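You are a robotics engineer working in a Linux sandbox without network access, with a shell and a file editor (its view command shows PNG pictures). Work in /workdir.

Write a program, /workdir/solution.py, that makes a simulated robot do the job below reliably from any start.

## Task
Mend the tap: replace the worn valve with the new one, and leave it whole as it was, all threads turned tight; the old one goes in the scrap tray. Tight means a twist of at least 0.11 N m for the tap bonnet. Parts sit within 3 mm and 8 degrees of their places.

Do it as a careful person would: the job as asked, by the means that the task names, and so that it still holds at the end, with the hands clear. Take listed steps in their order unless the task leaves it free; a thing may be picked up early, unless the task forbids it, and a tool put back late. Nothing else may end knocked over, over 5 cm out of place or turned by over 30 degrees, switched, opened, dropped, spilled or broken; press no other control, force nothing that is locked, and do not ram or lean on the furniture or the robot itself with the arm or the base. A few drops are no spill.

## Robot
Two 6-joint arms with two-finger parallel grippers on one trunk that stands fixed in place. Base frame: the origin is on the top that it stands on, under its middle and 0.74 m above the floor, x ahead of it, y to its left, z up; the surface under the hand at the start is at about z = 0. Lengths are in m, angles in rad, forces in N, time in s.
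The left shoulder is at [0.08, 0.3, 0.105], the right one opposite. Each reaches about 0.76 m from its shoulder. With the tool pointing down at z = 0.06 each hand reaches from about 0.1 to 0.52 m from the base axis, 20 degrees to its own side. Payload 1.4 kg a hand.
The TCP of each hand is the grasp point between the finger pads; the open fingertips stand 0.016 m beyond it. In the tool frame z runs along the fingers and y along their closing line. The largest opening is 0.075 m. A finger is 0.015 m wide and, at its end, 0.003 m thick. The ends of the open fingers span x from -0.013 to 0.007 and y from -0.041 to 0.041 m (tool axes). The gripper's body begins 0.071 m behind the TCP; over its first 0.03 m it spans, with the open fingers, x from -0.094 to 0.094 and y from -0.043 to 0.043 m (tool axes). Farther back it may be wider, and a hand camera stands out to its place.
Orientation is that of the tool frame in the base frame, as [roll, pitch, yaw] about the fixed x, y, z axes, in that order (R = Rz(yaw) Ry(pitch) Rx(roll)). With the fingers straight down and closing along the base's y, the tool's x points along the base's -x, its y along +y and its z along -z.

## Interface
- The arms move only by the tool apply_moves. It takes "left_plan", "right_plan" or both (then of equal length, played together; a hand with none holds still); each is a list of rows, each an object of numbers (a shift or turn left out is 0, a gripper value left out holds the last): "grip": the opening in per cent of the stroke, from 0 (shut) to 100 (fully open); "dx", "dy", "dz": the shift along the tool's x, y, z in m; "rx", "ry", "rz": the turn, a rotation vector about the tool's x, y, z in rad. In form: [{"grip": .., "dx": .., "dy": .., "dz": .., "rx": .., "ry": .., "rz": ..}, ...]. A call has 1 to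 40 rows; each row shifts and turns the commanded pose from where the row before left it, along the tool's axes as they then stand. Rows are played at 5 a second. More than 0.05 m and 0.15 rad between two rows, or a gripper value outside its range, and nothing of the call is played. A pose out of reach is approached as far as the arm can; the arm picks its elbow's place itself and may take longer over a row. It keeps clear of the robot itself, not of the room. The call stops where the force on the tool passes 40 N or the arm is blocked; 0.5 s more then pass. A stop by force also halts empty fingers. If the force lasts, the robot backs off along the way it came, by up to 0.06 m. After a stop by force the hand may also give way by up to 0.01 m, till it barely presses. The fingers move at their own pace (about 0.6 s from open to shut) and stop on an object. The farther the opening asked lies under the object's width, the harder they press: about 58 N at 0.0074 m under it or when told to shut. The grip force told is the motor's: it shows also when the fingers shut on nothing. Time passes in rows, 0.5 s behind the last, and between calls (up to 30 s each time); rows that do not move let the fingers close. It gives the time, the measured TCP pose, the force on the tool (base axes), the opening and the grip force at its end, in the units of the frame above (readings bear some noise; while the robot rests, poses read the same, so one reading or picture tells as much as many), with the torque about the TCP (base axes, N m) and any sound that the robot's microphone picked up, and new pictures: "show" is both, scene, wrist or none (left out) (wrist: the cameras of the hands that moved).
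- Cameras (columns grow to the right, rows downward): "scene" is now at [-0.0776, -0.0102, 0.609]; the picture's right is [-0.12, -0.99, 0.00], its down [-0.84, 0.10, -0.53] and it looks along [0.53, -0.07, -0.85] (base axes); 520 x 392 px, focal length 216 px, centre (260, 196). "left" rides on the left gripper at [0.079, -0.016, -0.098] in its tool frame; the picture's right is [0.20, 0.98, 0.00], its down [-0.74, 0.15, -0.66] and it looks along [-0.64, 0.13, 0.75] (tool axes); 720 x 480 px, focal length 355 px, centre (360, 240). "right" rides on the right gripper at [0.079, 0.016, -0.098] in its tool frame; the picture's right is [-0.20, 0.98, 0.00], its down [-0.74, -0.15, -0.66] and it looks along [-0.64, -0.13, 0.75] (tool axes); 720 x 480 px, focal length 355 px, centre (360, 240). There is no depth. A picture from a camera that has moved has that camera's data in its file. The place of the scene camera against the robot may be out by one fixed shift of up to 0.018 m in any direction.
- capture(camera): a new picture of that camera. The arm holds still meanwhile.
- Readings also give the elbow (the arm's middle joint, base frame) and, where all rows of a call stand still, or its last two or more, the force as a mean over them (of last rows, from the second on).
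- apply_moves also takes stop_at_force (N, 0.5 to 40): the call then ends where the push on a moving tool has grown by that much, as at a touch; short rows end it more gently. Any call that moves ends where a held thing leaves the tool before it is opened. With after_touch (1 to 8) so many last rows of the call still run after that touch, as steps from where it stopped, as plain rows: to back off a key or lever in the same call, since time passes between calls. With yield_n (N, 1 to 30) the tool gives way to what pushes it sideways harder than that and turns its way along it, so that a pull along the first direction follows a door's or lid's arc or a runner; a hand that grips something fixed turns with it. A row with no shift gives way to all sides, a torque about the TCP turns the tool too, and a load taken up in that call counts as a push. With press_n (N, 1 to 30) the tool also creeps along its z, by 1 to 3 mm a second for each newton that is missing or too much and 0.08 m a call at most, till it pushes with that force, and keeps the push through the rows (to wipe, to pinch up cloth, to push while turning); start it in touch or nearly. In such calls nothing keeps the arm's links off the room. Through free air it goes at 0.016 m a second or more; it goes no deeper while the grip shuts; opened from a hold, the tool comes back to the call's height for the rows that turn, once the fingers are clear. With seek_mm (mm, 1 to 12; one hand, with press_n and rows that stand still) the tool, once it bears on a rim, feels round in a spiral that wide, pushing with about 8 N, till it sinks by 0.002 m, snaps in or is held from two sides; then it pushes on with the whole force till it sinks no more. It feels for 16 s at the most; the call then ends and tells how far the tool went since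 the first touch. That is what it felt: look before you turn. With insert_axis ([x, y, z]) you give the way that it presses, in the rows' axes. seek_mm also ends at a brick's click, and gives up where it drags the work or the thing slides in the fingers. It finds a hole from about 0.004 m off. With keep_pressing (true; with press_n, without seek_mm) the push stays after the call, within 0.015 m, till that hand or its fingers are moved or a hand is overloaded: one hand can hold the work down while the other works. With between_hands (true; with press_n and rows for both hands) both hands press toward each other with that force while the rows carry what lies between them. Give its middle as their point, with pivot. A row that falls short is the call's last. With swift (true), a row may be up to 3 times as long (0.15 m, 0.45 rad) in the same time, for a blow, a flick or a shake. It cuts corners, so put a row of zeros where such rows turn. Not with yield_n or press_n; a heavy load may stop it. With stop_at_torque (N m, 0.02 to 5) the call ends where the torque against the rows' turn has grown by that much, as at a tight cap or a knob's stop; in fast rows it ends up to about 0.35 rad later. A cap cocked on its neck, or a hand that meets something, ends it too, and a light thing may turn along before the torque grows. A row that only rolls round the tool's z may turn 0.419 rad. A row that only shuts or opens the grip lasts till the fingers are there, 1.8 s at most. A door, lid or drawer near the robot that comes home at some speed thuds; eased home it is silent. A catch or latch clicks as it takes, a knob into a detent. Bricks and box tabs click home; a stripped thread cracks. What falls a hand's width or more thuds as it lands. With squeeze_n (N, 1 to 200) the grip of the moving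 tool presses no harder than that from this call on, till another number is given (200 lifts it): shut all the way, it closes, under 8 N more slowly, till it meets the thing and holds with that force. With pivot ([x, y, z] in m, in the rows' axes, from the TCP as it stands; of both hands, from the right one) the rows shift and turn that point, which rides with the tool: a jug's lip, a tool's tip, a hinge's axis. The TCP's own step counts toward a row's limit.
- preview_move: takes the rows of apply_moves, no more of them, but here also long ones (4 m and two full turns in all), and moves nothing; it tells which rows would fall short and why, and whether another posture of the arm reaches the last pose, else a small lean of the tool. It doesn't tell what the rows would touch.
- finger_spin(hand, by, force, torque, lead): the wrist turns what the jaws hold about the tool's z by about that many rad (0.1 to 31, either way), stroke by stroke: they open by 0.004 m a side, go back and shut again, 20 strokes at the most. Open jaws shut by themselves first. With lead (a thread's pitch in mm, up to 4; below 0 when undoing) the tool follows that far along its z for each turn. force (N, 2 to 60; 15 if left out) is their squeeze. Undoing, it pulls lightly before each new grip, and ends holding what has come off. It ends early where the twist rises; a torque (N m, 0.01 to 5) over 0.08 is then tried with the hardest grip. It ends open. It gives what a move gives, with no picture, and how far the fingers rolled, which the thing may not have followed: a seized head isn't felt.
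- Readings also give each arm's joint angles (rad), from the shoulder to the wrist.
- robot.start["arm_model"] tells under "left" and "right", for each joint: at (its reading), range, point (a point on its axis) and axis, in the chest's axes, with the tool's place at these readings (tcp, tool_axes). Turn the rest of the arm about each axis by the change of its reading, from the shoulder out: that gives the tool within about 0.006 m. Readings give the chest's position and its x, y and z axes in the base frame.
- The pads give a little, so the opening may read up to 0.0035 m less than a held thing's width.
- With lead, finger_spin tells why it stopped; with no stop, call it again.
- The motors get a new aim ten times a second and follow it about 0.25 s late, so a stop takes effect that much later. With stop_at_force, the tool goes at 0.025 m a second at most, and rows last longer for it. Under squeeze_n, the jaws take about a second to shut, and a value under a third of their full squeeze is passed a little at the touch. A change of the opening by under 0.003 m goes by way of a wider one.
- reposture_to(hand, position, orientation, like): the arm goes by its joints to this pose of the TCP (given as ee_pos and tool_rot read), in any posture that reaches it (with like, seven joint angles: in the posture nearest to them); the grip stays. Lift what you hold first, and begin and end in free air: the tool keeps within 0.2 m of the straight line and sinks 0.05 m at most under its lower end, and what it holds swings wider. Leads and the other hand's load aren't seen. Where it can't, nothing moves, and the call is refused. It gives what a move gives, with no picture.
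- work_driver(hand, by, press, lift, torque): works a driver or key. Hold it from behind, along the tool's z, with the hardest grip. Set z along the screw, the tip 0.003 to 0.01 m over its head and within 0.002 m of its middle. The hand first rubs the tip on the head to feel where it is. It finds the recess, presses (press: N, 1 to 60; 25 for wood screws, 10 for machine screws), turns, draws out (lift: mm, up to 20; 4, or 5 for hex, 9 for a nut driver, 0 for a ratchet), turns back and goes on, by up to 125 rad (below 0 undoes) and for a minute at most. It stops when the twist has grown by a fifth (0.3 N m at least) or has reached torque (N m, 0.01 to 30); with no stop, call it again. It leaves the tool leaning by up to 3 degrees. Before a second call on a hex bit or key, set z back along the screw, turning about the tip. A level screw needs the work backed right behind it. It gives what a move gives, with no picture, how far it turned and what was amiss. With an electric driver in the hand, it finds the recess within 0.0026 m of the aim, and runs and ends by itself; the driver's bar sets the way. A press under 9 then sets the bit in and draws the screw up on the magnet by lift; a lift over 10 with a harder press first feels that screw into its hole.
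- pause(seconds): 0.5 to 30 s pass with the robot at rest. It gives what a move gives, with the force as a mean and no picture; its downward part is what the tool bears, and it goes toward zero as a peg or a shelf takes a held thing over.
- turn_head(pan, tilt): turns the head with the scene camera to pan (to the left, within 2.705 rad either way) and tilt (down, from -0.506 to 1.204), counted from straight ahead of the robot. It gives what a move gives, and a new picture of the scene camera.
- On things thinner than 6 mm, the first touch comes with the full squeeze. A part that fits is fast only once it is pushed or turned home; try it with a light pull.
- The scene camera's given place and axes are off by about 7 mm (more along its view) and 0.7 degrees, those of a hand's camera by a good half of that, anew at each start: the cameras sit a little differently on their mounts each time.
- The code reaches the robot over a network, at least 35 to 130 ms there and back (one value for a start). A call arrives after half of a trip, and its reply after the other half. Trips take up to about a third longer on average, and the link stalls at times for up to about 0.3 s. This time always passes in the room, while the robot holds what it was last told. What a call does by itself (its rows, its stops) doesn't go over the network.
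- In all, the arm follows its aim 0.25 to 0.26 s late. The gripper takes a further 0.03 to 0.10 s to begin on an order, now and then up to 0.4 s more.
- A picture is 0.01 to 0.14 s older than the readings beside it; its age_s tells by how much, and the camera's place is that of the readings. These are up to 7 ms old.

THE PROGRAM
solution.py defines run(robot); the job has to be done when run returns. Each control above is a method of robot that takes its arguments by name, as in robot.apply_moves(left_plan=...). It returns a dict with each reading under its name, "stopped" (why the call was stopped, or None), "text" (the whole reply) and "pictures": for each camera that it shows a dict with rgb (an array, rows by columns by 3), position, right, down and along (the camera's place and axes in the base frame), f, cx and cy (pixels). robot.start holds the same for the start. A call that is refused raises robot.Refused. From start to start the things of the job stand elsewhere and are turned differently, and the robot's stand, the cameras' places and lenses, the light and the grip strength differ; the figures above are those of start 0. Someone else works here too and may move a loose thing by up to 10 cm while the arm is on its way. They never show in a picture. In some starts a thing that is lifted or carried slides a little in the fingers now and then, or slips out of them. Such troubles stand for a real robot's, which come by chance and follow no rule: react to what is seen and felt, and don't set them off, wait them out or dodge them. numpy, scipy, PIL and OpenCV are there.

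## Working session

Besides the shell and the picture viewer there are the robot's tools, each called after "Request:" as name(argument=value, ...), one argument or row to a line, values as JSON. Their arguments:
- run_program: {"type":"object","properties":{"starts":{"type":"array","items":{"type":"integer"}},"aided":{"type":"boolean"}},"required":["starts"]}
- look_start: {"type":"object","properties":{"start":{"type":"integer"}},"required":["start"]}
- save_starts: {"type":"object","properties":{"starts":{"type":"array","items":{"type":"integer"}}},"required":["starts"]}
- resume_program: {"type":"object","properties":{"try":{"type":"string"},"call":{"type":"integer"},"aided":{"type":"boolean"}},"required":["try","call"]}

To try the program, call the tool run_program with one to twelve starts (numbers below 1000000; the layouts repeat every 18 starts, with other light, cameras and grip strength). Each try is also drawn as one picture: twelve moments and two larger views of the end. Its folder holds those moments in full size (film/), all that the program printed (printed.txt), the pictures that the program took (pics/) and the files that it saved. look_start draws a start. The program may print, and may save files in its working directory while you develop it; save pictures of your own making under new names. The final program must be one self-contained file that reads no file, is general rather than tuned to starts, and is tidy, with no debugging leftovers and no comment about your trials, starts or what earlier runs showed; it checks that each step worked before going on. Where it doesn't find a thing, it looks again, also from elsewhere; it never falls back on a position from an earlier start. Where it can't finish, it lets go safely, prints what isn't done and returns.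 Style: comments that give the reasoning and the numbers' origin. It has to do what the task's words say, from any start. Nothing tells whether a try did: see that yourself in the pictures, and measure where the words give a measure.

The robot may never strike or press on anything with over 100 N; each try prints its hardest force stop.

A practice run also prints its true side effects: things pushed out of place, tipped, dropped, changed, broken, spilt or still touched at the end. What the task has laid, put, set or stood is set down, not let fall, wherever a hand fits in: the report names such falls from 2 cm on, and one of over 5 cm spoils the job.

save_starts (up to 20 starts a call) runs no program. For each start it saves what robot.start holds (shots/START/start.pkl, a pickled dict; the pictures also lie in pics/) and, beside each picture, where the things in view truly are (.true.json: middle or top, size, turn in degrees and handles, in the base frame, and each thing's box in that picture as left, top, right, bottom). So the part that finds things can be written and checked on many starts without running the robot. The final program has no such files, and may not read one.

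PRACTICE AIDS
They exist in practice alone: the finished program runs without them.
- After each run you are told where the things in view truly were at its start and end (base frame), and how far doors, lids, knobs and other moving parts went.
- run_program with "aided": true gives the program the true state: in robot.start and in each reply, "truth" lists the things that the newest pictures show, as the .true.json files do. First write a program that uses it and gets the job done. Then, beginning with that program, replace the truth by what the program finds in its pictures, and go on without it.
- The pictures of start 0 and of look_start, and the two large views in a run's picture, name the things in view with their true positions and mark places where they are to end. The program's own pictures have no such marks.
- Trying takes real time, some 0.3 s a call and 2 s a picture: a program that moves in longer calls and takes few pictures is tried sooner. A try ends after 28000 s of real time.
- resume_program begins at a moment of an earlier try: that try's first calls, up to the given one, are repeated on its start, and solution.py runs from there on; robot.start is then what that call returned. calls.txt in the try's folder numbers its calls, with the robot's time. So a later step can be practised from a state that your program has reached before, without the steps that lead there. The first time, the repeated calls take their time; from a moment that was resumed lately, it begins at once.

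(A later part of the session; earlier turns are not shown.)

```bash
cd /workdir; cat src/30_view.py; cat src/50_bench.py src/60_hand.py
```

```text
# ---------------------------------------------------------------- pictures

# Scratches and soft shadows stay under this slope of log brightness per pixel; outlines exceed it.
PLAIN = 0.045


class View:
    """One picture, its camera's pose, and the known things that may hide others."""

    def __init__(self, picture, camera):
        self.rgb = np.asarray(picture["rgb"])[..., :3].astype(np.float32)
        self.f, self.camera = picture["f"], camera
        self.centre = np.array([picture["cx"], picture["cy"]]) - 0.5  # pixel centres count from 0
        # Logarithms make an edge's strength independent of light and colour cast.
        self.log = np.log(cv2.GaussianBlur(self.rgb, (0, 0), 0.6) + 20)
        self.light, self.tint = self.log.mean(2), self.log[..., 0] - self.log[..., 2]
        self.screens = {}

    def project(self, points):
        local = carried(inv(self.camera), points)
        return self.f * local[..., :2] / np.maximum(local[..., 2:], 1e-3) + self.centre

    def rays(self, pixels):
        flat = (np.asarray(pixels, float) - self.centre) / self.f
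        return np.concatenate([flat, np.ones_like(flat[..., :1])], -1) @ self.camera[:3, :3].T

    def on_level(self, pixels, z):
        """Where the rays through pixels come down to a height."""
        rays, eye = self.rays(pixels), self.camera[:3, 3]
        return eye + rays * (z - eye[2]) / np.minimum(rays[..., 2:], -1e-3)

    def within(self, pixels, margin=4):
        size = np.array(self.rgb.shape[1::-1])
        return ((pixels > margin) & (pixels < size - margin)).all(-1)

    def sample(self, image, points, outside=0.0):
        """An image of this picture's size, read where points show in it."""
        pixels = self.project(points)
        inside = self.within(pixels, 1)
        columns, rows = np.round(pixels * inside[:, None]).astype(int).T
        return np.where(inside, image[rows, columns], outside)

    def gradients(self):
        return [cv2.Sobel(self.log, cv2.CV_32F, *axis) / 8 for axis in ((1, 0), (0, 1))]

    @cached_property
    def slope(self):
        gx, gy = self.gradients()
        return np.sqrt((gx * gx + gy * gy).mean(2))

    def edges(self, shape, T):
        """A shape's edges in sight: points, pixels, normals in the picture, double or not."""
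        eye = self.camera[:3, 3]
        points, tangents, double = shape.seen(carried(inv(T), eye))
        points, tangents = carried(T, points), tangents @ T[:3, :3].T
        pixels = self.project(points)
        along = self.project(points + 1e-4 * tangents) - pixels
        along /= np.linalg.norm(along, axis=1)[:, None] + 1e-12
        keep = self.within(pixels)
        # A screen's own edge would be taken for the shape's within about 1 mm of it.
        sideways = np.cross(tangents, points - eye)
        sideways *= MM / (np.linalg.norm(sideways, axis=1)[:, None] + 1e-12)
        for screen, place in self.screens.values():
            for side in (-1, 1) if screen is not shape else ():
                local = carried(inv(place), (points + side * sideways)[keep])
                keep[keep] = ~screen.hides(local, carried(inv(place), eye))
        return points[keep], pixels[keep], np.c_[-along[:, 1], along[:, 0]][keep], double[keep]

    def profiles(self, pixels, normals, reach):
        """The picture across each edge point, in half pixels, averaged over 5 px along it."""
        across = np.arange(-reach - 0.5, reach + 0.6, 0.5)
        along = np.arange(-2, 3)[:, None] * normals[:, None, None, ::-1] * [1, -1]
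        spots = pixels[:, None, None] + across[:, None, None] * normals[:, None, None] + along
        spots = spots.reshape(len(pixels), -1, 2).astype(np.float32)
        values = cv2.remap(self.log, spots, None, cv2.INTER_LINEAR, borderMode=cv2.BORDER_REPLICATE)
        return across[1:-1], values.reshape(len(pixels), -1, 5, 3).mean(2)

    def nearest_steps(self, pixels, normals, double, blur):
        """For each edge point the offset of the likeliest step, and a weight for its clearness."""
        across, values = self.profiles(pixels, normals, int(2.5 * blur + 2))
        step = np.sqrt(((values[:, 2:] - values[:, :-2]) ** 2).mean(2))
        step[double] = np.sqrt(gaussian_filter1d(step[double] ** 2, 2.0, axis=1))
        inner = step[:, 1:-1]
        peak = (inner >= step[:, :-2]) & (inner > step[:, 2:])
        merit = peak * inner / (inner + 0.05) * np.exp(-0.5 * (across[1:-1] / blur) ** 2)
        i, k = np.arange(len(step)), merit.argmax(1) + 1
        a, b, c = step[i, k - 1], step[i, k], step[i, k + 1]
        offset = across[k] + np.clip(0.25 * (a - c) / np.minimum(a - 2 * b + c, -1e-9), -0.25, 0.25)
        return offset, (merit.max(1) > 0) * b ** 2 / (b ** 2 + 0.03 ** 2)

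    def fit(self, shape, T, prior, first=None, blurs=(3.0, 2.0, 1.2, 0.8, 0.8)):
        """Nudge a shape from T until its edges lie on the picture's.

        Gives the nudge of T, its covariance, and the share of edge points
        that found a clear step within 0.8 px.
        """
        d = np.zeros(6) if first is None else first
        cov, share, stiffness = prior, 0.0, np.linalg.inv(prior)
        for blur in blurs:
            now = nudged(T, d)
            points, pixels, normals, double = self.edges(shape, now)
            if len(points) < 12:
                return d, prior, 0.0
            offset, clear = self.nearest_steps(pixels, normals, double, blur)
            J = np.array([((self.project(carried(nudged(now, e) @ inv(now), points)) - pixels)
                           * normals).sum(1) for e in 1e-5 * np.eye(6)]).T / 1e-5
            change = np.zeros(6)
            for _ in range(4):
                miss = offset - J @ change
                weight = clear / (1 + (2 * miss / blur) ** 2) / blur ** 2
                cov = np.linalg.inv(J.T @ (weight[:, None] * J) + stiffness)
                change = cov @ (J.T @ (weight * offset) - stiffness @ d)
            d = gap(T, nudged(now, change))
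            share = (clear * (np.abs(offset - J @ change) < 0.8)).mean()
        return d, cov, share

    @cached_property
    def edge_maps(self):
        """For eight directions, how much each pixel looks like an edge with that normal."""
        gx, gy = self.gradients()
        xx, xy, yy = (gx * gx).mean(2), (gx * gy).mean(2), (gy * gy).mean(2)
        maps = []
        for a in np.arange(8) * np.pi / 8:
            c, s = np.float32(np.cos(a)), np.float32(np.sin(a))
            across = np.sqrt(np.maximum(c * c * xx + 2 * c * s * xy + s * s * yy, 0))
            along = np.sqrt(np.maximum(xx + yy - across ** 2, 0))
            maps.append(cv2.GaussianBlur((across / (across + along + 0.02)) ** 2, (0, 0), 1.0))
        return maps

    @staticmethod
    def kinds(normals):
        """Which of the eight edge maps goes with each normal."""
        return np.round(np.arctan2(normals[:, 1], normals[:, 0]) * 8 / np.pi).astype(int) % 8

    def slide(self, shape, T, reach):
        """The mean edge likeness for each shift of the shape's picture, up to reach px."""
        _, pixels, normals, _ = self.edges(shape, T)
        size = 2 * reach + 1
        score = np.zeros((size, size), np.float32)
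        for (x, y), kind in zip(pixels, self.kinds(normals)):
            score += cv2.getRectSubPix(self.edge_maps[kind], (size, size), (x, y))
        return score / max(len(pixels), 12)

    @cached_property
    def stripes(self):
        """Unknown patches of fine pattern, as the spring's coils give; not lines up to 6 px wide."""
        mask = ((self.slope > PLAIN) & ~self.covered(2)).astype(np.float32)
        for step, size in ((cv2.MORPH_CLOSE, 5), (cv2.MORPH_OPEN, 7)):
            mask = cv2.morphologyEx(mask, step, cv2.getStructuringElement(cv2.MORPH_ELLIPSE, (size, size)))
        return mask

    def overlap(self, shape, T, reach):
        """Like slide, for the spring: the area that it shares with the stripes near it, over that of both."""
        inside = self.painted([(shape, T)], 1)
        around = self.grown(inside, 6)
        x, y, w, h = cv2.boundingRect(around.astype(np.uint8))
        middle = (x + (w - 1) / 2, y + (h - 1) / 2)
        window = cv2.getRectSubPix(self.stripes, (w + 2 * reach, h + 2 * reach), middle)
        shared, near = (cv2.matchTemplate(window, mask[y:y + h, x:x + w].astype(np.float32), cv2.TM_CCORR)
                        for mask in (inside, around))
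        return shared / (inside.sum() + near - shared)

    def search(self, shape, T, nudges, reach):
        """The best of these nudges, each also slid across the picture: a start for fit."""
        best = (-1.0, None)
        for d in nudges:
            now = nudged(T, d)
            score = self.slide(shape, now, reach)
            if score.max() > best[0]:
                y, x = np.array(np.unravel_index(score.argmax(), score.shape)) - reach
                swung = self.camera @ pose(R=rot([-y / self.f, x / self.f, 0])) @ inv(self.camera)
                best = (score.max(), gap(T, swung @ now))
        return best[1]

    def painted(self, things, margin):
        """A mask of (shape, pose) pairs, grown by so many pixels."""
        mask = np.zeros(self.rgb.shape[:2], np.uint8)
        for shape, place in things:
            for corners in shape.corners:
                corners = carried(place, corners)
                if carried(inv(self.camera), corners)[:, 2].min() > 0.01:
                    outline = cv2.convexHull(self.project(corners).round().astype(np.int32))
                    cv2.fillConvexPoly(mask, outline, 1)
        return self.grown(mask, margin)

    @staticmethod
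    def grown(mask, margin):
        return cv2.dilate(mask.astype(np.uint8), np.ones((2 * margin + 1,) * 2, np.uint8)) > 0

    def covered(self, margin, but=None):
        """A mask of the known things, but for one shape."""
        return self.painted([screen for screen in self.screens.values() if screen[0] is not but], margin)

    def in_sight(self, shape, T):
        """The share of a shape's edges that neither the screens nor the picture's border hide."""
        facing = shape.seen(carried(inv(T), self.camera[:3, 3]))[0]
        return len(self.edges(shape, T)[0]) / max(len(facing), 1)

    def front(self, T, r, z0, z1):
        """Points on the near side of a cylinder about a pose's z (mm)."""
        x, y, _ = carried(inv(T), self.camera[:3, 3])
        a, z = grid(np.arctan2(y, x) + np.array([-0.25, 0, 0.25]), np.arange(z0, z1)).T
        return carried(T, np.c_[r * np.cos(a), r * np.sin(a), z] * MM)

    def plain(self, mask):
        """The share of a mask that shows bare bench: smooth, and lighter than the black robot."""
        return ((self.slope < PLAIN) & (self.rgb.max(2) > 45))[mask].mean() if mask.any() else 0.0

    def outlined(self, mask, rim):
        """The share of a mask's rim pixels that have an edge of their direction within 1 px."""
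        soft = cv2.GaussianBlur(mask.astype(np.float32), (0, 0), 1.5)
        normals = np.stack([cv2.Sobel(soft, cv2.CV_32F, *axis)[rim] for axis in ((1, 0), (0, 1))], 1)
        found = np.array([self.grown(edges > 0.12, 1)[rim] for edges in self.edge_maps])
        return found[self.kinds(normals), np.arange(len(normals))].mean()

    def stands_out(self, shape, T, coloured):
        """Is a whole thing there, rather than a bit of something else?

        It has bare bench round it, an unbroken outline and one colour. And it is not
        black: in log brightness brown is up to 0.7 under the bench, black 1 or more.
        """
        free, inside = ~self.covered(4, shape), self.painted([(shape, T)], 0)
        band = self.grown(inside, 10) & ~self.grown(inside, 4) & free
        rim = inside & self.grown(~inside, 1) & free
        core = ~self.grown(~inside, 2) & ~self.painted([self.screens["fingers"]], 2)
        return (rim.any() and core.any() and self.plain(band) > 0.75
                and self.outlined(inside, rim) > 0.88 and coloured[core].mean() > 0.85
                and np.median(self.light[band]) - np.median(self.light[core]) < 0.85)

    def usual(self, image, points, but):
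        """The median of an image over those points that no other screen hides."""
        keep = self.within(self.project(points))
        for screen, place in self.screens.values():
            if screen is not but:
                keep &= ~screen.hides(carried(inv(place), points), carried(inv(place), self.camera[:3, 3]))
        return np.median(self.sample(image, points[keep])) if keep.any() else np.nan

    @staticmethod
    def blobs(mask, least):
        """The pixels of each patch of a mask, the largest first."""
        _, labels, stats, _ = cv2.connectedComponentsWithStats(mask.astype(np.uint8))
        order = [k for k in 1 + np.argsort(-stats[1:, 4]) if stats[k, 4] >= least]
        return [np.argwhere(labels == k)[:, ::-1] for k in order]

    # Colours are told by differences of log red, green and blue, which shade hardly changes.

    def blue(self):
        r, g, b = np.moveaxis(self.log, 2, 0)
        return (b - r > 0.4) & (b - g > 0.15)

    def brown(self):
        r, g, b = np.moveaxis(self.log, 2, 0)
        return (r - b > 0.4) & (g - b > 0.45 * (r - b))

    def red(self):
        r, g, b = np.moveaxis(self.log, 2, 0)
        return (r - g > 0.45) & (r - b > 0.45) & (g - b < 0.25)


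# ---------------------------------------------------------------- the head's picture

class Bench:
    """What the head's camera tells about the bench: roughly, but all at once."""

    def __init__(self, picture):
        self.view = View(picture, frame_of(picture))
        self.leaflet = self.find_leaflet()

    def find_leaflet(self):
        """The leaflet's pose, from the nearest long edge where the grey bench turns to paper."""
        view, best = self.view, (0.0, None)
        along = np.c_[np.zeros(60), np.linspace(-0.15, 0.15, 60), np.zeros(60)]
        for x in np.arange(0.25, 0.62, 0.002):
            for yaw in np.radians(np.arange(-30, 31, 1.5)):
                T = upright([x, -0.13, 0], yaw)
                near, far = (view.sample(view.light, carried(T, along + [d, 0, 0])) for d in (-0.004, 0.004))
                share = np.clip((far - near) / 0.15, -1, 1).mean()
                if share > best[0]:
                    best = (share, T)
            if best[0] > 0.6 and x > best[1][0, 3] + 0.01:
                return best[1]
        return best[1]

    def shift(self, error):
        """Line this picture up with the hand's find of the tap. Over 45 mm apart, they are two things."""
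        if np.linalg.norm(error[:2]) < 0.045:
            self.view.camera[:2, 3] += error[:2]
            self.leaflet[:2, 3] += error[:2]

    def on_top(self, points):
        """Which points lie in front of the leaflet."""
        return carried(inv(self.leaflet), points)[..., 0] < 0

    def levers(self, foot):
        """Where blue things stand at the lever's height, the nearest to a foot first."""
        view = self.view
        spots = [view.on_level(blob, PATCH[2]).mean(0) for blob in view.blobs(view.blue(), 25)]
        return sorted(spots, key=lambda p: np.linalg.norm((p - foot)[:2]))

    def free(self, points):
        """For points of the bench, how far the plain top reaches all round."""
        view, cell = self.view, 2 * MM
        xs, ys = np.arange(0, 0.5, cell), np.arange(-0.45, 0.15, cell)
        cells = grid(xs, ys, [0.0])
        smooth = view.sample(view.slope, cells, 1.0) < PLAIN
        smooth = (smooth & self.on_top(cells)).reshape(len(xs), len(ys))
        plain = np.zeros(smooth.shape, np.uint8)
        columns, rows = view.blobs(smooth, 1)[0].T
        plain[rows, columns] = 1
        room = cv2.distanceTransform(np.pad(plain, 1), cv2.DIST_L2, 5)[1:-1, 1:-1] * cell
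        i, j = np.round((points[:, :2] - [xs[0], ys[0]]) / cell).astype(int).T
        return room[i, j]


# ---------------------------------------------------------------- handling

# The fingertips, or the foot of a held part, pass 10 mm over the tap from here.
CRUISE = 0.16
PADS = np.array([-1.5, 0, 11]) * MM  # the middle of the pads, 5 mm from their ends, in the tool's frame
ASKEW = 0.35  # a part that leans more than this in the fingers is stood down and taken anew
SQUEEZE = 38  # N; on the bonnet's 18 mm radius the pads then pass on over 0.6 N m


class Hand:
    """Moves the hand, clear of all that is known to be on the bench."""

    def __init__(self, arm, eyes):
        self.arm, self.eyes = arm, eyes
        self.leaflet = leaflet_shape()

    def obstacles(self, but=None):
        eyes = self.eyes
        return [(thing.shape, thing.place) for thing in eyes.on_bench() if thing is not but] + [
            (eyes.tap_shape(eyes.stack), eyes.tap()), (self.leaflet, eyes.bench.leaflet)]

    @staticmethod
    def clearance(T, opening, obstacles):
        """The hand's least distance from obstacles, on its way straight down to T."""
        points = np.vstack([carried(raised(T, h), hand_points(opening)) for h in (0, 0.02, 0.04, 0.07)])
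        return min(shape.distance(carried(inv(place), points)) for shape, place in obstacles)

    @staticmethod
    def off_bench(T, opening, least):
        """T, raised to keep the whole hand so far over the bench; None if that takes over 4 mm."""
        lift = least - carried(T, hand_points(opening))[:, 2].min()
        return raised(T, max(lift, 0)) if lift < 4 * MM else None

    def route(self, T, height=CRUISE):
        """Up, across and over T; round the arm's own foot, and without a turn past the wrist's stop."""
        arm = self.arm
        ends = [pose([*end[:2, 3], max(height, end[2, 3])], end[:3, :3]) for end in (arm.tool(), T)]
        foot = np.r_[arm.points[0, :2], 0]
        radii = [np.linalg.norm((end[:3, 3] - foot)[:2]) for end in ends]
        yaws = [arm.bearing(end[:3, 3]) + wrap(yaw_of(end) - arm.bearing(end[:3, 3])) for end in ends]
        leans = [rotvec(tool_at([0, 0, 0], yaw)[:3, :3].T @ end[:3, :3]) for yaw, end in zip(yaws, ends)]
        rise = int(np.ceil((ends[0][2, 3] - arm.tool()[2, 3]) / 0.02))
        poses = [nudged(arm.tool(), gap(arm.tool(), ends[0]) * k / rise) for k in range(1, rise + 1)]
        n = int(max(np.linalg.norm(gap(*ends)[:3]) / 0.025, abs(yaws[1] - yaws[0]) / 0.13)) + 1
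        for s in np.arange(1, n + 1) / n:
            p, yaw, lean = ((1 - s) * a + s * b for a, b in ([end[:3, 3] for end in ends], yaws, leans))
            out = (p - foot) * [1, 1, 0]
            p = p + out * max(min(*radii, 0.17) / np.linalg.norm(out) - 1, 0)
            poses.append(tool_at(p, yaw) @ pose(R=rot(lean)))
        return poses

    def travel(self, T, opening=None, height=CRUISE):
        self.arm.follow(self.route(T, height), opening)

    def reaches(self, T, margin):
        """Ask the robot whether the way to T, and a margin round T, keep clear of its own body."""
        arm = self.arm
        route = self.route(T)
        poses = route[2::3] + [route[-1], nudged(T, gap(T, route[-1]) / 2)]
        poses += [pose(d) @ T for d in grid([-margin, margin], [-margin, margin], [-margin / 2])]
        reply = arm.robot.preview_move(right_plan=arm.rows([arm.solve(way, lean=True) for way in poses]))
        return "fall short" not in reply["text"]

    def choose(self, options, opening, but=None, least=4 * MM):
        """The best of (cost, tool pose) options: more clearance counts, up to 15 mm."""
        arm, obstacles, ranked = self.arm, self.obstacles(but), []
        for cost, T in options:
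            # The forearm has no model here; a limit on the lean keeps it higher than the tap.
            roll, lean = abs(wrap(yaw_of(T) - arm.bearing(T[:3, 3]))), np.arccos(min(-T[2, 2], 1))
            if roll < 1.95 and lean < 1 and arm.room(arm.solve(T)) > 0.03:
                clear = self.clearance(T, opening, obstacles)
                if clear > least:
                    ranked.append((cost - min(clear, 15 * MM) / (5 * MM), T))
        ranked.sort(key=lambda option: option[0])
        for margin, best in ((6 * MM, ranked[:40]), (0, ranked)):
            for _, T in best:
                if self.reaches(T, margin):
                    return T
        return None

    def in_sight(self, T, part, place):
        """The share of a part's edges that other things leave open to the camera at T."""
        eye = (T @ self.arm.seat())[:3, 3]
        points = carried(place, part.shape.points)
        hidden = np.zeros(len(points), bool)
        for shape, where in self.obstacles(part):
            hidden |= shape.hides(carried(inv(where), points), carried(inv(where), eye))
        return 1 - hidden.mean()

    @staticmethod
    def grasp(part, place, yaw, pitch=0.0):
        """The tool's pose with the pads on a part that is at this place."""
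        return tool_at(carried(place, part.hold), yaw, pitch) @ pose(-PADS)

    def holds(self, part):
        """The pads give a little, so the opening may differ from the part's width by 3 mm."""
        return abs(self.arm.width - part.width) < 3 * MM

    def close_on(self, part, place):
        """Shut the fingers on a part that is at this place."""
        arm = self.arm
        arm.relax(0, squeeze_n=SQUEEZE)
        if not self.holds(part):
            arm.grip(0)
        if not part.square and arm.width > 4 * MM:
            part.width = arm.width
        if not self.holds(part):
            raise Trouble(f"the fingers missed the {part.name}")
        part.in_hand = part.gripped = inv(arm.tool()) @ place
        if part.square:
            part.in_hand[1, 3] = -part.in_hand[1, :2] @ part.hold[:2]  # the pads centre it
        part.taken, part.place, self.eyes.held = place, None, part

    def look(self):
        """A picture with a part in hand, which must still be there."""
        part = self.eyes.held
        if not self.holds(part):
            raise Trouble(f"the {part.name} has left the fingers")
        return self.eyes.look()

    def look_down(self, spot, T):
        """A picture of a spot on the way to the tool pose T. A leaning hand would look past it."""
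        leans = askew(self.eyes.held.in_hand) > ASKEW
        self.travel(tool_at(spot, yaw_of(T)) if leans else T)
        return self.look()

    def let_go(self, part):
        """The push is taken off first, or the soft arm would spring forward as the fingers open."""
        self.arm.relax()
        self.arm.grip(part.opening)
        self.eyes.held = None

    def lower(self, T, beyond=5 * MM):
        """Come down onto T and aim so far beyond it; gives the height over T where the tool rests.

        The arm gives about 1 mm per newton. Going in stages, and ending where
        the tool lags, keeps the push on an obstacle under 8 N.
        """
        over = self.arm.tool()[2, 3] - T[2, 3]
        while True:
            aim = over - 7 * MM if over > 3 * MM else -beyond
            self.arm.move(raised(T, aim), pace=1.5 * MM, free=False)
            over = self.arm.tool()[2, 3] - T[2, 3]
            if aim == -beyond or over > aim + 3.5 * MM:
                return over
```

```bash
cd /workdir; cat src/40_eyes.py
```

```text
# ---------------------------------------------------------------- knowing where things are

CLEAR = 0.4  # a part counts as seen where this share of its edge points finds a step
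CHANCE = 0.3  # about this share finds one in a wrong pose
STRIPES = 0.055  # the slope across the spring's coils is 0.07 or more
# Ranges of log(red / blue). White and steel stay under 0.1; brown is over 0.3 even in the hand's shadow.
GREY, BROWN, BLUE = (-0.3, 0.3), (0.22, 3), (-3, -0.35)


class Thing:
    """Something loose on the bench."""

    def __init__(self, name, shape):
        self.name, self.shape = name, shape
        self.place = None  # its pose, while it is known to be on the bench
        self.last = None   # where it was when it went missing


class Part(Thing):
    """A part of the tap. Lengths go in as mm.

    seat: its foot's height in the whole tap.
    entry: the height at which its foot, coming down, first meets what it fits.
    slack: how far off the axis it still goes in.
    width: across the pads.
    hold: how far over its foot the pads take it; the fingertips then stay
        2 mm or more off the bench and the tap's rim.
    rise: how far over its seat it can come to rest.
    """

    def __init__(self, name, shape, seat, entry, slack, width, hold,
                 rise=0, tint=GREY, coiled=False, bladed=False):
        super().__init__(name, shape)
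        self.seat, self.entry, self.slack = seat * MM, entry * MM, slack * MM
        self.rise, self.tint, self.coiled, self.bladed = rise * MM, tint, coiled, bladed
        self.across = width * MM, UP * hold * MM
        self.take()
        self.corners = np.vstack(shape.corners)
        self.middle = UP * self.corners[:, 2].max() / 2
        # Let go at a tilt, it rocks upright while its middle is well over its foot.
        self.rock = 0.7 * np.arctan2(self.corners[:, 0].max(), self.middle[2])
        self.level = self.seat  # its foot's height, while it is on the tap
        self.heading = 0.0      # how far it is turned there
        self.cov = None         # of its place
        self.taken = None       # its pose when the fingers shut
        self.gripped = None     # its pose in the tool's frame when the fingers shut
        self.in_hand = None     # the same as last seen

    def take(self, yaw=None, square=True):
        """Set the grip: the usual one, or round all of it as it lies, for a hand at that yaw.

        square: the pads are parallel to its axis, so they will not turn it as they shut.
        """
        (self.width, self.hold), self.square = self.across, square
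        if yaw is not None:
            line = rot(UP * yaw)[:, 1] @ self.place[:3, :3]
            ends = self.corners @ line
            hold = UP * 12 * MM if self.bladed else self.hold  # level with the lever's blade
            self.width, self.hold = np.ptp(ends), hold + line * ((ends.max() + ends.min()) / 2 - hold @ line)
        # 8 mm to spare on each side, and at least enough for the camera to see between the fingers.
        self.opening = np.clip(self.width + 16 * MM, 36 * MM, STROKE)

    def rests(self, fallen):
        """The ways it can be turned on the bench, 15 degrees apart: upright, and maybe fallen too."""
        turns = [rot(UP * yaw) for yaw in np.radians(range(0, 360, 15))]
        if not self.bladed:
            return turns[:1] + [R @ rot([0, np.pi / 2, 0]) for R in turns] * fallen
        # On either side, the lever's blade dips by 0.11 rad to the bench.
        ways = [rot([0, -0.11 * (k % 2), 0]) @ rot([k * np.pi / 2, 0, 0]) for k in range(4 if fallen else 1)]
        return [R @ way for R in turns for way in ways]

    def resting(self, spot, R):
        """Its pose when, turned by R, it touches a level surface with its middle over a spot."""
        return pose(spot - R @ self.middle * [1, 1, 0] - UP * (self.corners @ R[2]).min(), R)

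    def coloured(self, tint):
        return (self.tint[0] < tint) & (tint < self.tint[1])

    def looks_right(self, view, T):
        """Does the picture have the part's colour there, and the spring's stripes?"""
        points = carried(T, np.vstack([(c + c.mean(0)) / 2 for c in self.shape.corners]))
        if self.coiled:
            points = view.front(T, 6, 3, 20)
            if view.usual(view.slope, points, self.shape) < STRIPES:
                return False
        return self.coloured(view.usual(view.tint, points, self.shape))


class Eyes:
    """The hand's camera, kept true by the fingers and the tap that it sees."""

    def __init__(self, arm, bench, stack, loose, tray):
        self.arm, self.bench, self.tray = arm, bench, tray
        self.stack, self.parts, self.held = stack, stack + loose, None
        self.untouched = len(stack)  # so many parts still sit as they were found
        self.facing = 0.0  # the tap's heading; its lever's blade points the opposite way
        self.shapes = {}

    def on_bench(self):
        return [thing for thing in self.parts + [self.tray] if thing.place is not None]

    def unstack(self, part):
        self.stack.remove(part)
        self.untouched = min(self.untouched, len(self.stack))

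    def tap(self, state=None):
        return upright([*(self.arm.state if state is None else state)[TAP], 0], self.facing)

    def tap_shape(self, parts):
        """The tap with these parts on it. The bonnet hides the two below it."""
        key = tuple(part.name for part in parts)
        if key not in self.shapes:
            covered = "bonnet" in key
            self.shapes[key] = shape = stand_shape(bare=not covered)
            for part in parts[2 if covered else 0:]:
                shape.add(part.shape, part.seat)
        return self.shapes[key]

    def snap(self):
        picture = self.arm.robot.capture(camera="right")["pictures"]["right"]
        return self.aimed(View(picture, None))

    def aimed(self, view):
        """Set a view's camera and screens from what is known now."""
        arm = self.arm
        view.camera = arm.tool() @ arm.seat()
        view.screens = {thing.name: (thing.shape, thing.place) for thing in self.on_bench()}
        view.screens["fingers"] = (finger_shape(arm.width), arm.tool())
        view.screens["tap"] = (self.tap_shape(self.stack[:self.untouched]), self.tap())
        for part in self.stack[self.untouched:]:
            view.screens[part.name] = (part.shape, self.tap() @ upright(UP * part.level, part.heading))
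        if self.held:
            view.screens[self.held.name] = (self.held.shape, arm.tool() @ self.held.in_hand)
        return view

    def calibrate(self, view, shape, place, noise, nudges=None, reach=0):
        """Fit a shape whose pose is place(state); learn from it if the fit is a clear one."""
        arm = self.arm
        T, G = place(arm.state), []
        for e in 1e-5 * np.eye(17):
            state = arm.state + e
            seen_as = view.camera @ inv(arm.tool(state) @ arm.seat(state)) @ place(state)
            G.append(gap(T, seen_as) / 1e-5)
        G = np.array(G).T
        prior = G @ arm.cov @ G.T + noise
        first = None if nudges is None else view.search(shape, T, nudges, reach)
        d, after, share = view.fit(shape, T, prior, first)
        # A wrong fit finds steps under a third of its points at most. 30 lies
        # beyond the 99.99 % point of chi-square with six degrees of freedom.
        good = share > 0.4 and d @ np.linalg.solve(prior, d) < 30
        if good:
            arm.learn(G, d, prior, after)
            self.aimed(view)
        return good

    def see_fingers(self, view, search=False):
        """Learn the camera's seat from the fingers. At first it may be 9 mm out, hence the search."""
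        steps = np.arange(-9, 10, 3) * MM
        nudges = [np.r_[d, 0, 0, 0] for d in grid(steps, steps, steps)] if search else None
        shape = view.screens["fingers"][0]
        view.screens = {}
        good = self.calibrate(view, shape, self.arm.tool, spread(0.15, 0.15, 0.001), nudges, 3)
        self.aimed(view)
        return good

    def find_tap(self, view):
        """Take each blue patch for the lever, and try the tap at its rough place and heading."""
        lever = self.stack[-1]
        for blob in view.blobs(view.blue(), 600):
            patch = view.on_level(blob, PATCH[2]).mean(0)
            view.screens = {}
            offset = pose(UP * lever.seat - PATCH)
            places = [upright(patch, yaw) @ offset for yaw in np.arange(-3.1, 3.2, 0.05)]
            place = max(places, key=lambda T: view.slide(lever.shape, T, 12).max())
            # Up to 10 degrees may be the arm's own error. Booking it there keeps
            # the hand's idea of the bench in line with the head's.
            self.facing = heading(place) * (abs(heading(place)) > np.radians(10))
            self.arm.state[TAP] = place[:2, 3]
            if self.see_tap(self.aimed(view), reach=30):
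                return True
        return False

    def see_tap(self, view, reach=0):
        """Learn from the tap in a picture. With reach (px), it is first searched for."""
        shape, nudges = view.screens["tap"][0], None
        if reach:
            turns, top = np.radians([-4, -2, 0, 2, 4]), pose(UP * 0.12)
            nudges = [gap(self.tap(), nudged(self.tap() @ top, np.r_[0, 0, d]) @ inv(top))
                      for d in grid(np.array([-8, 0, 8]) * MM, turns, turns, turns[::2])]
        elif len(view.edges(shape, self.tap())[0]) < 100:
            return False
        # What the arm's model leaves unexplained from one picture to the next.
        return self.calibrate(view, shape, self.tap, spread(0.35, 0.35, 0.002, 0.002), nudges, reach)

    def look(self):
        """A new picture, used on the tap and the held part. The arm's error drifts a little with posture."""
        view = self.snap()
        self.arm.cov[SHIFT, SHIFT] += np.eye(3) * (0.15 * MM) ** 2
        self.see_tap(view)
        if self.held:
            self.see_held(view)
        return view

    @staticmethod
    def match(view, part, T, prior, reach=0, nudges=np.zeros((1, 6))):
        """Fit a part near T. Gives its pose, covariance and share; the share is 0 for a wrong look."""
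        first = view.search(part.shape, T, nudges, reach) if reach else np.zeros(6)
        if part.bladed:
            # The lever's round hub fits at any heading, so its blade gets a search of its own.
            first = view.search(part.shape, T, first + grid(*[[0]] * 5, np.arange(-0.4, 0.41, 0.04)), 3)
            prior = prior + spread(0, 0, 0, 0.2)
        # A part's size in the picture tells little of its distance: blur and
        # the spring's coils change it. So the fit is free along the line of sight.
        ray = np.r_[carried(T, part.middle) - view.camera[:3, 3], 0, 0, 0]
        loose = prior + np.outer(ray, ray) * (0.04 if part.coiled else 0.01) ** 2
        d, after, share = view.fit(part.shape, T, loose, first)
        share *= part.looks_right(view, nudged(T, d))
        K = prior @ np.linalg.inv(loose)
        return nudged(T, K @ d), prior - K @ (loose - after) @ K.T, share

    def see(self, view, part, reach=0):
        """Is a loose part where it is thought to be? If so, its place gets more exact."""
        T, cov, share = self.match(view, part, part.place, part.cov + spread(0.4, 0.15, 0.003), reach)
        if share > CLEAR:
            part.place, part.cov = T, cov
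        return share > CLEAR

    def see_held(self, view):
        """Measure the held part in the fingers. It can slide along the pads and turn between them."""
        part, tool = self.held, self.arm.tool()
        T, (x, y, z) = tool @ part.gripped, tool[:3, :3].T
        ways = np.array([np.r_[x, 0, 0, 0], np.r_[z, 0, 0, 0], np.r_[np.cross(y, (T - tool)[:3, 3]), y]])
        play = spread(0.3, 0.3, 0.01, 0.2)
        snug, slid = (ways.T @ np.diag(np.square(sizes)) @ ways + play
                      for sizes in ([1.5 * MM, MM, 0.03], [2 * MM, 5 * MM, 0.15]))
        seen, _, share = self.match(view, part, T, snug, 6)
        d = gap(T, seen)
        if share > CLEAR and d @ np.linalg.solve(snug, d) < 16:
            part.in_hand = inv(tool) @ seen
            return True
        nudges = grid([0], np.arange(-4, 13, 4) * MM, np.arange(-0.3, 0.31, 0.1)) @ ways
        seen, _, share = self.match(view, part, T, slid, 12, nudges)
        if share > CLEAR:
            part.in_hand = part.gripped = inv(tool) @ seen
        return share > CLEAR

    def see_on_tap(self, view, part):
        """Does a part stand on the tap's axis? If so, it goes on the stack as it is seen."""
        T = raised(self.tap(), part.seat)
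        if part.coiled:
            # Little of the spring's outline shows over the rim. But it is darker than
            # the white neck by 0.6 or more in log brightness, a white stem by under 0.25.
            coils, neck = view.front(T, 6, 11, 21), view.front(self.tap(), 13.2, 85, 94)
            dark = np.median(view.sample(view.light, neck)) - np.median(view.sample(view.light, coils))
            seen = dark > 0.43 and np.median(view.sample(view.tint, coils)) < GREY[1]
        else:
            fits = [self.match(view, part, raised(T, rise), spread(0.4, 4, 0.005, 0.1))
                    for rise in np.arange(0, part.rise + MM, 2 * MM)]
            T, _, share = max(fits, key=lambda fit: fit[2])
            seen = share > CLEAR
        if seen:
            part.level = np.clip(T[2, 3], part.seat, part.seat + part.rise)
            part.heading = wrap(heading(T) - self.facing) * part.bladed
            self.stack.append(part)
        return seen

    def find(self, views, part, fallen=True):
        """Look for a loose part in one picture after another, until the find is sure.

        From one side, a part on its side can look just like one that stands. So each find is
        judged by all pictures that have it in sight. One chance score goes into the mean,
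        which makes few pictures count for less: a lone picture must give 0.6.
        """
        seen, finds, merit = [], [], 0.0
        for view in views:
            if part.tint is BROWN and self.find_in_tray(view, part):
                return
            seen.append(view)
            finds += [(T, []) for T in self.finds(view, part, fallen)]
            for T, scores in finds:
                scores += [self.score(other, part, T) for other in seen[len(scores):]]
            if finds:
                best, scores = max(finds, key=lambda find: np.nanmean(find[1] + [CHANCE]))
                merit = np.nanmean(scores + [CHANCE])
                if merit > 0.55 and np.isfinite(scores).sum() > 1:
                    break
        if merit > (CLEAR if len(seen) > 1 else 0.45):
            part.place, part.cov = best, spread(2.5, 1.2, 0.1 if falls(best) else 0.015, 0.1)

    def finds(self, view, part, fallen):
        """Poses in which a part fits something that stands out in a picture."""
        guesses, tried = [], []
        for spot in self.busy_spots(view, part):
            for R in part.rests(fallen):
                T = part.resting(spot * [1, 1, 0], R)
                score = (view.overlap if part.coiled else view.slide)(part.shape, T, 24)
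                shift = np.array(np.unravel_index(score.argmax(), score.shape))[::-1] - 24
                middle = carried(T, part.middle)
                moved = view.on_level(view.project(middle) + shift, middle[2])
                guesses.append((score.max(), pose(moved - middle) @ T))
        for _, T in sorted(guesses, key=lambda guess: -guess[0])[:80]:
            known = any(alike(T, other, 3 * MM, 0.1) for other in tried)
            if not known and len(tried) < 14 and view.in_sight(part.shape, T) > 0.7:
                tried.append(T)
                if not part.coiled:
                    T = self.match(view, part, T, spread(4, 1.2, 0.13 if falls(T) else 0.01, 0.15))[0]
                if view.stands_out(part.shape, T, part.coloured(view.tint)):
                    yield T

    def score(self, view, part, T):
        """How well a picture bears out a part's pose, on the scale of a fit's share; NaN if out of sight."""
        if view.in_sight(part.shape, T) < 0.7:
            return np.nan
        if part.coiled:
            # Any edge finds a step among the coils. The overlap is 0.8 or more if right, 0.6 or so if wrong.
            return view.overlap(part.shape, T, 3).max() ** 2 * part.looks_right(view, T)
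        T, _, share = self.match(view, part, T, spread(1.5, 0.7, 0.03, 0.03), 3)
        if part.bladed and falls(T) != 1:
            # Upright or on its back, the lever has much the same outline. The dark bore tells which.
            z = 0 if falls(T) else 16
            hub, wall = (view.usual(view.light, carried(T, circle(r, z, 12)[0] * MM), None) for r in (5, 12.6))
            share *= (wall - hub > 0.2) == (falls(T) == 2)
        return share

    def busy_spots(self, view, part):
        """Points of the bench, 40 px apart, near which something unknown of the part's colour shows."""
        strange = (view.slope > 0.02) & part.coloured(view.tint) & ~view.covered(5)
        busy = cv2.boxFilter(strange.astype(np.float32), -1, (41, 41), normalize=False)
        anchors = grid(np.arange(20, busy.shape[1], 40), np.arange(20, busy.shape[0], 40))
        spots = view.on_level(anchors[busy[anchors[:, 1], anchors[:, 0]] > 30], part.middle[2])
        near = np.linalg.norm(spots - view.camera[:3, 3], axis=1) < 0.42
        return spots[near & self.bench.on_top(spots)]

    def find_tray(self, view):
        """The tray's place from a red patch of its size that the picture's border does not cut."""
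        for blob in view.blobs(view.red(), 200):
            outline = view.on_level(cv2.convexHull(blob)[:, 0], 12 * MM)[:, :2] / MM
            middle, (a, b), angle = cv2.minAreaRect(outline.astype(np.float32))
            if view.within(blob, 1).all() and 70 < min(a, b) < 115 and 95 < max(a, b) < 145:
                self.tray.place = upright([*np.array(middle) * MM, 0], np.radians(angle + 90 * (a > b)))
                return True
        return False

    def find_in_tray(self, view, part):
        """In the tray the worn valve may lie anyhow and half hidden, so its colour has to do."""
        for blob in view.blobs(view.brown() & ~view.covered(3, self.tray.shape), 250):
            spot = view.on_level(blob, 14 * MM).mean(0)
            if self.in_tray(spot):
                part.place = upright([*spot[:2], 4 * MM])
                return True
        return False

    def in_tray(self, point):
        """Is a point between the tray's walls, and no higher than the middle of a part standing there?"""
        place = self.tray.place
        return place is not None and (np.abs(carried(inv(place), point)) < np.array([37, 49, 35]) * MM).all()

    def see_tray(self, view, unseen=False):
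        """Is the tray's floor red where it is thought to be? unseen: the answer if too little is in sight."""
        floor = carried(self.tray.place, grid(np.arange(-24, 25, 8), np.arange(-32, 33, 8), [4]) * MM)
        in_sight = view.sample(view.covered(3, self.tray.shape), floor, 1) == 0
        return view.sample(view.red(), floor[in_sight]).mean() > 0.85 if in_sight.sum() > 8 else unseen

    @staticmethod
    def see_room(view, spot):
        """Is the bench bare within 25 mm of a spot, as far as it is in sight?"""
        disc = Shape()
        disc.rod(25, 0, 1)
        return view.plain(view.painted([(disc, pose(spot))], 0) & ~view.covered(5)) > 0.95
```

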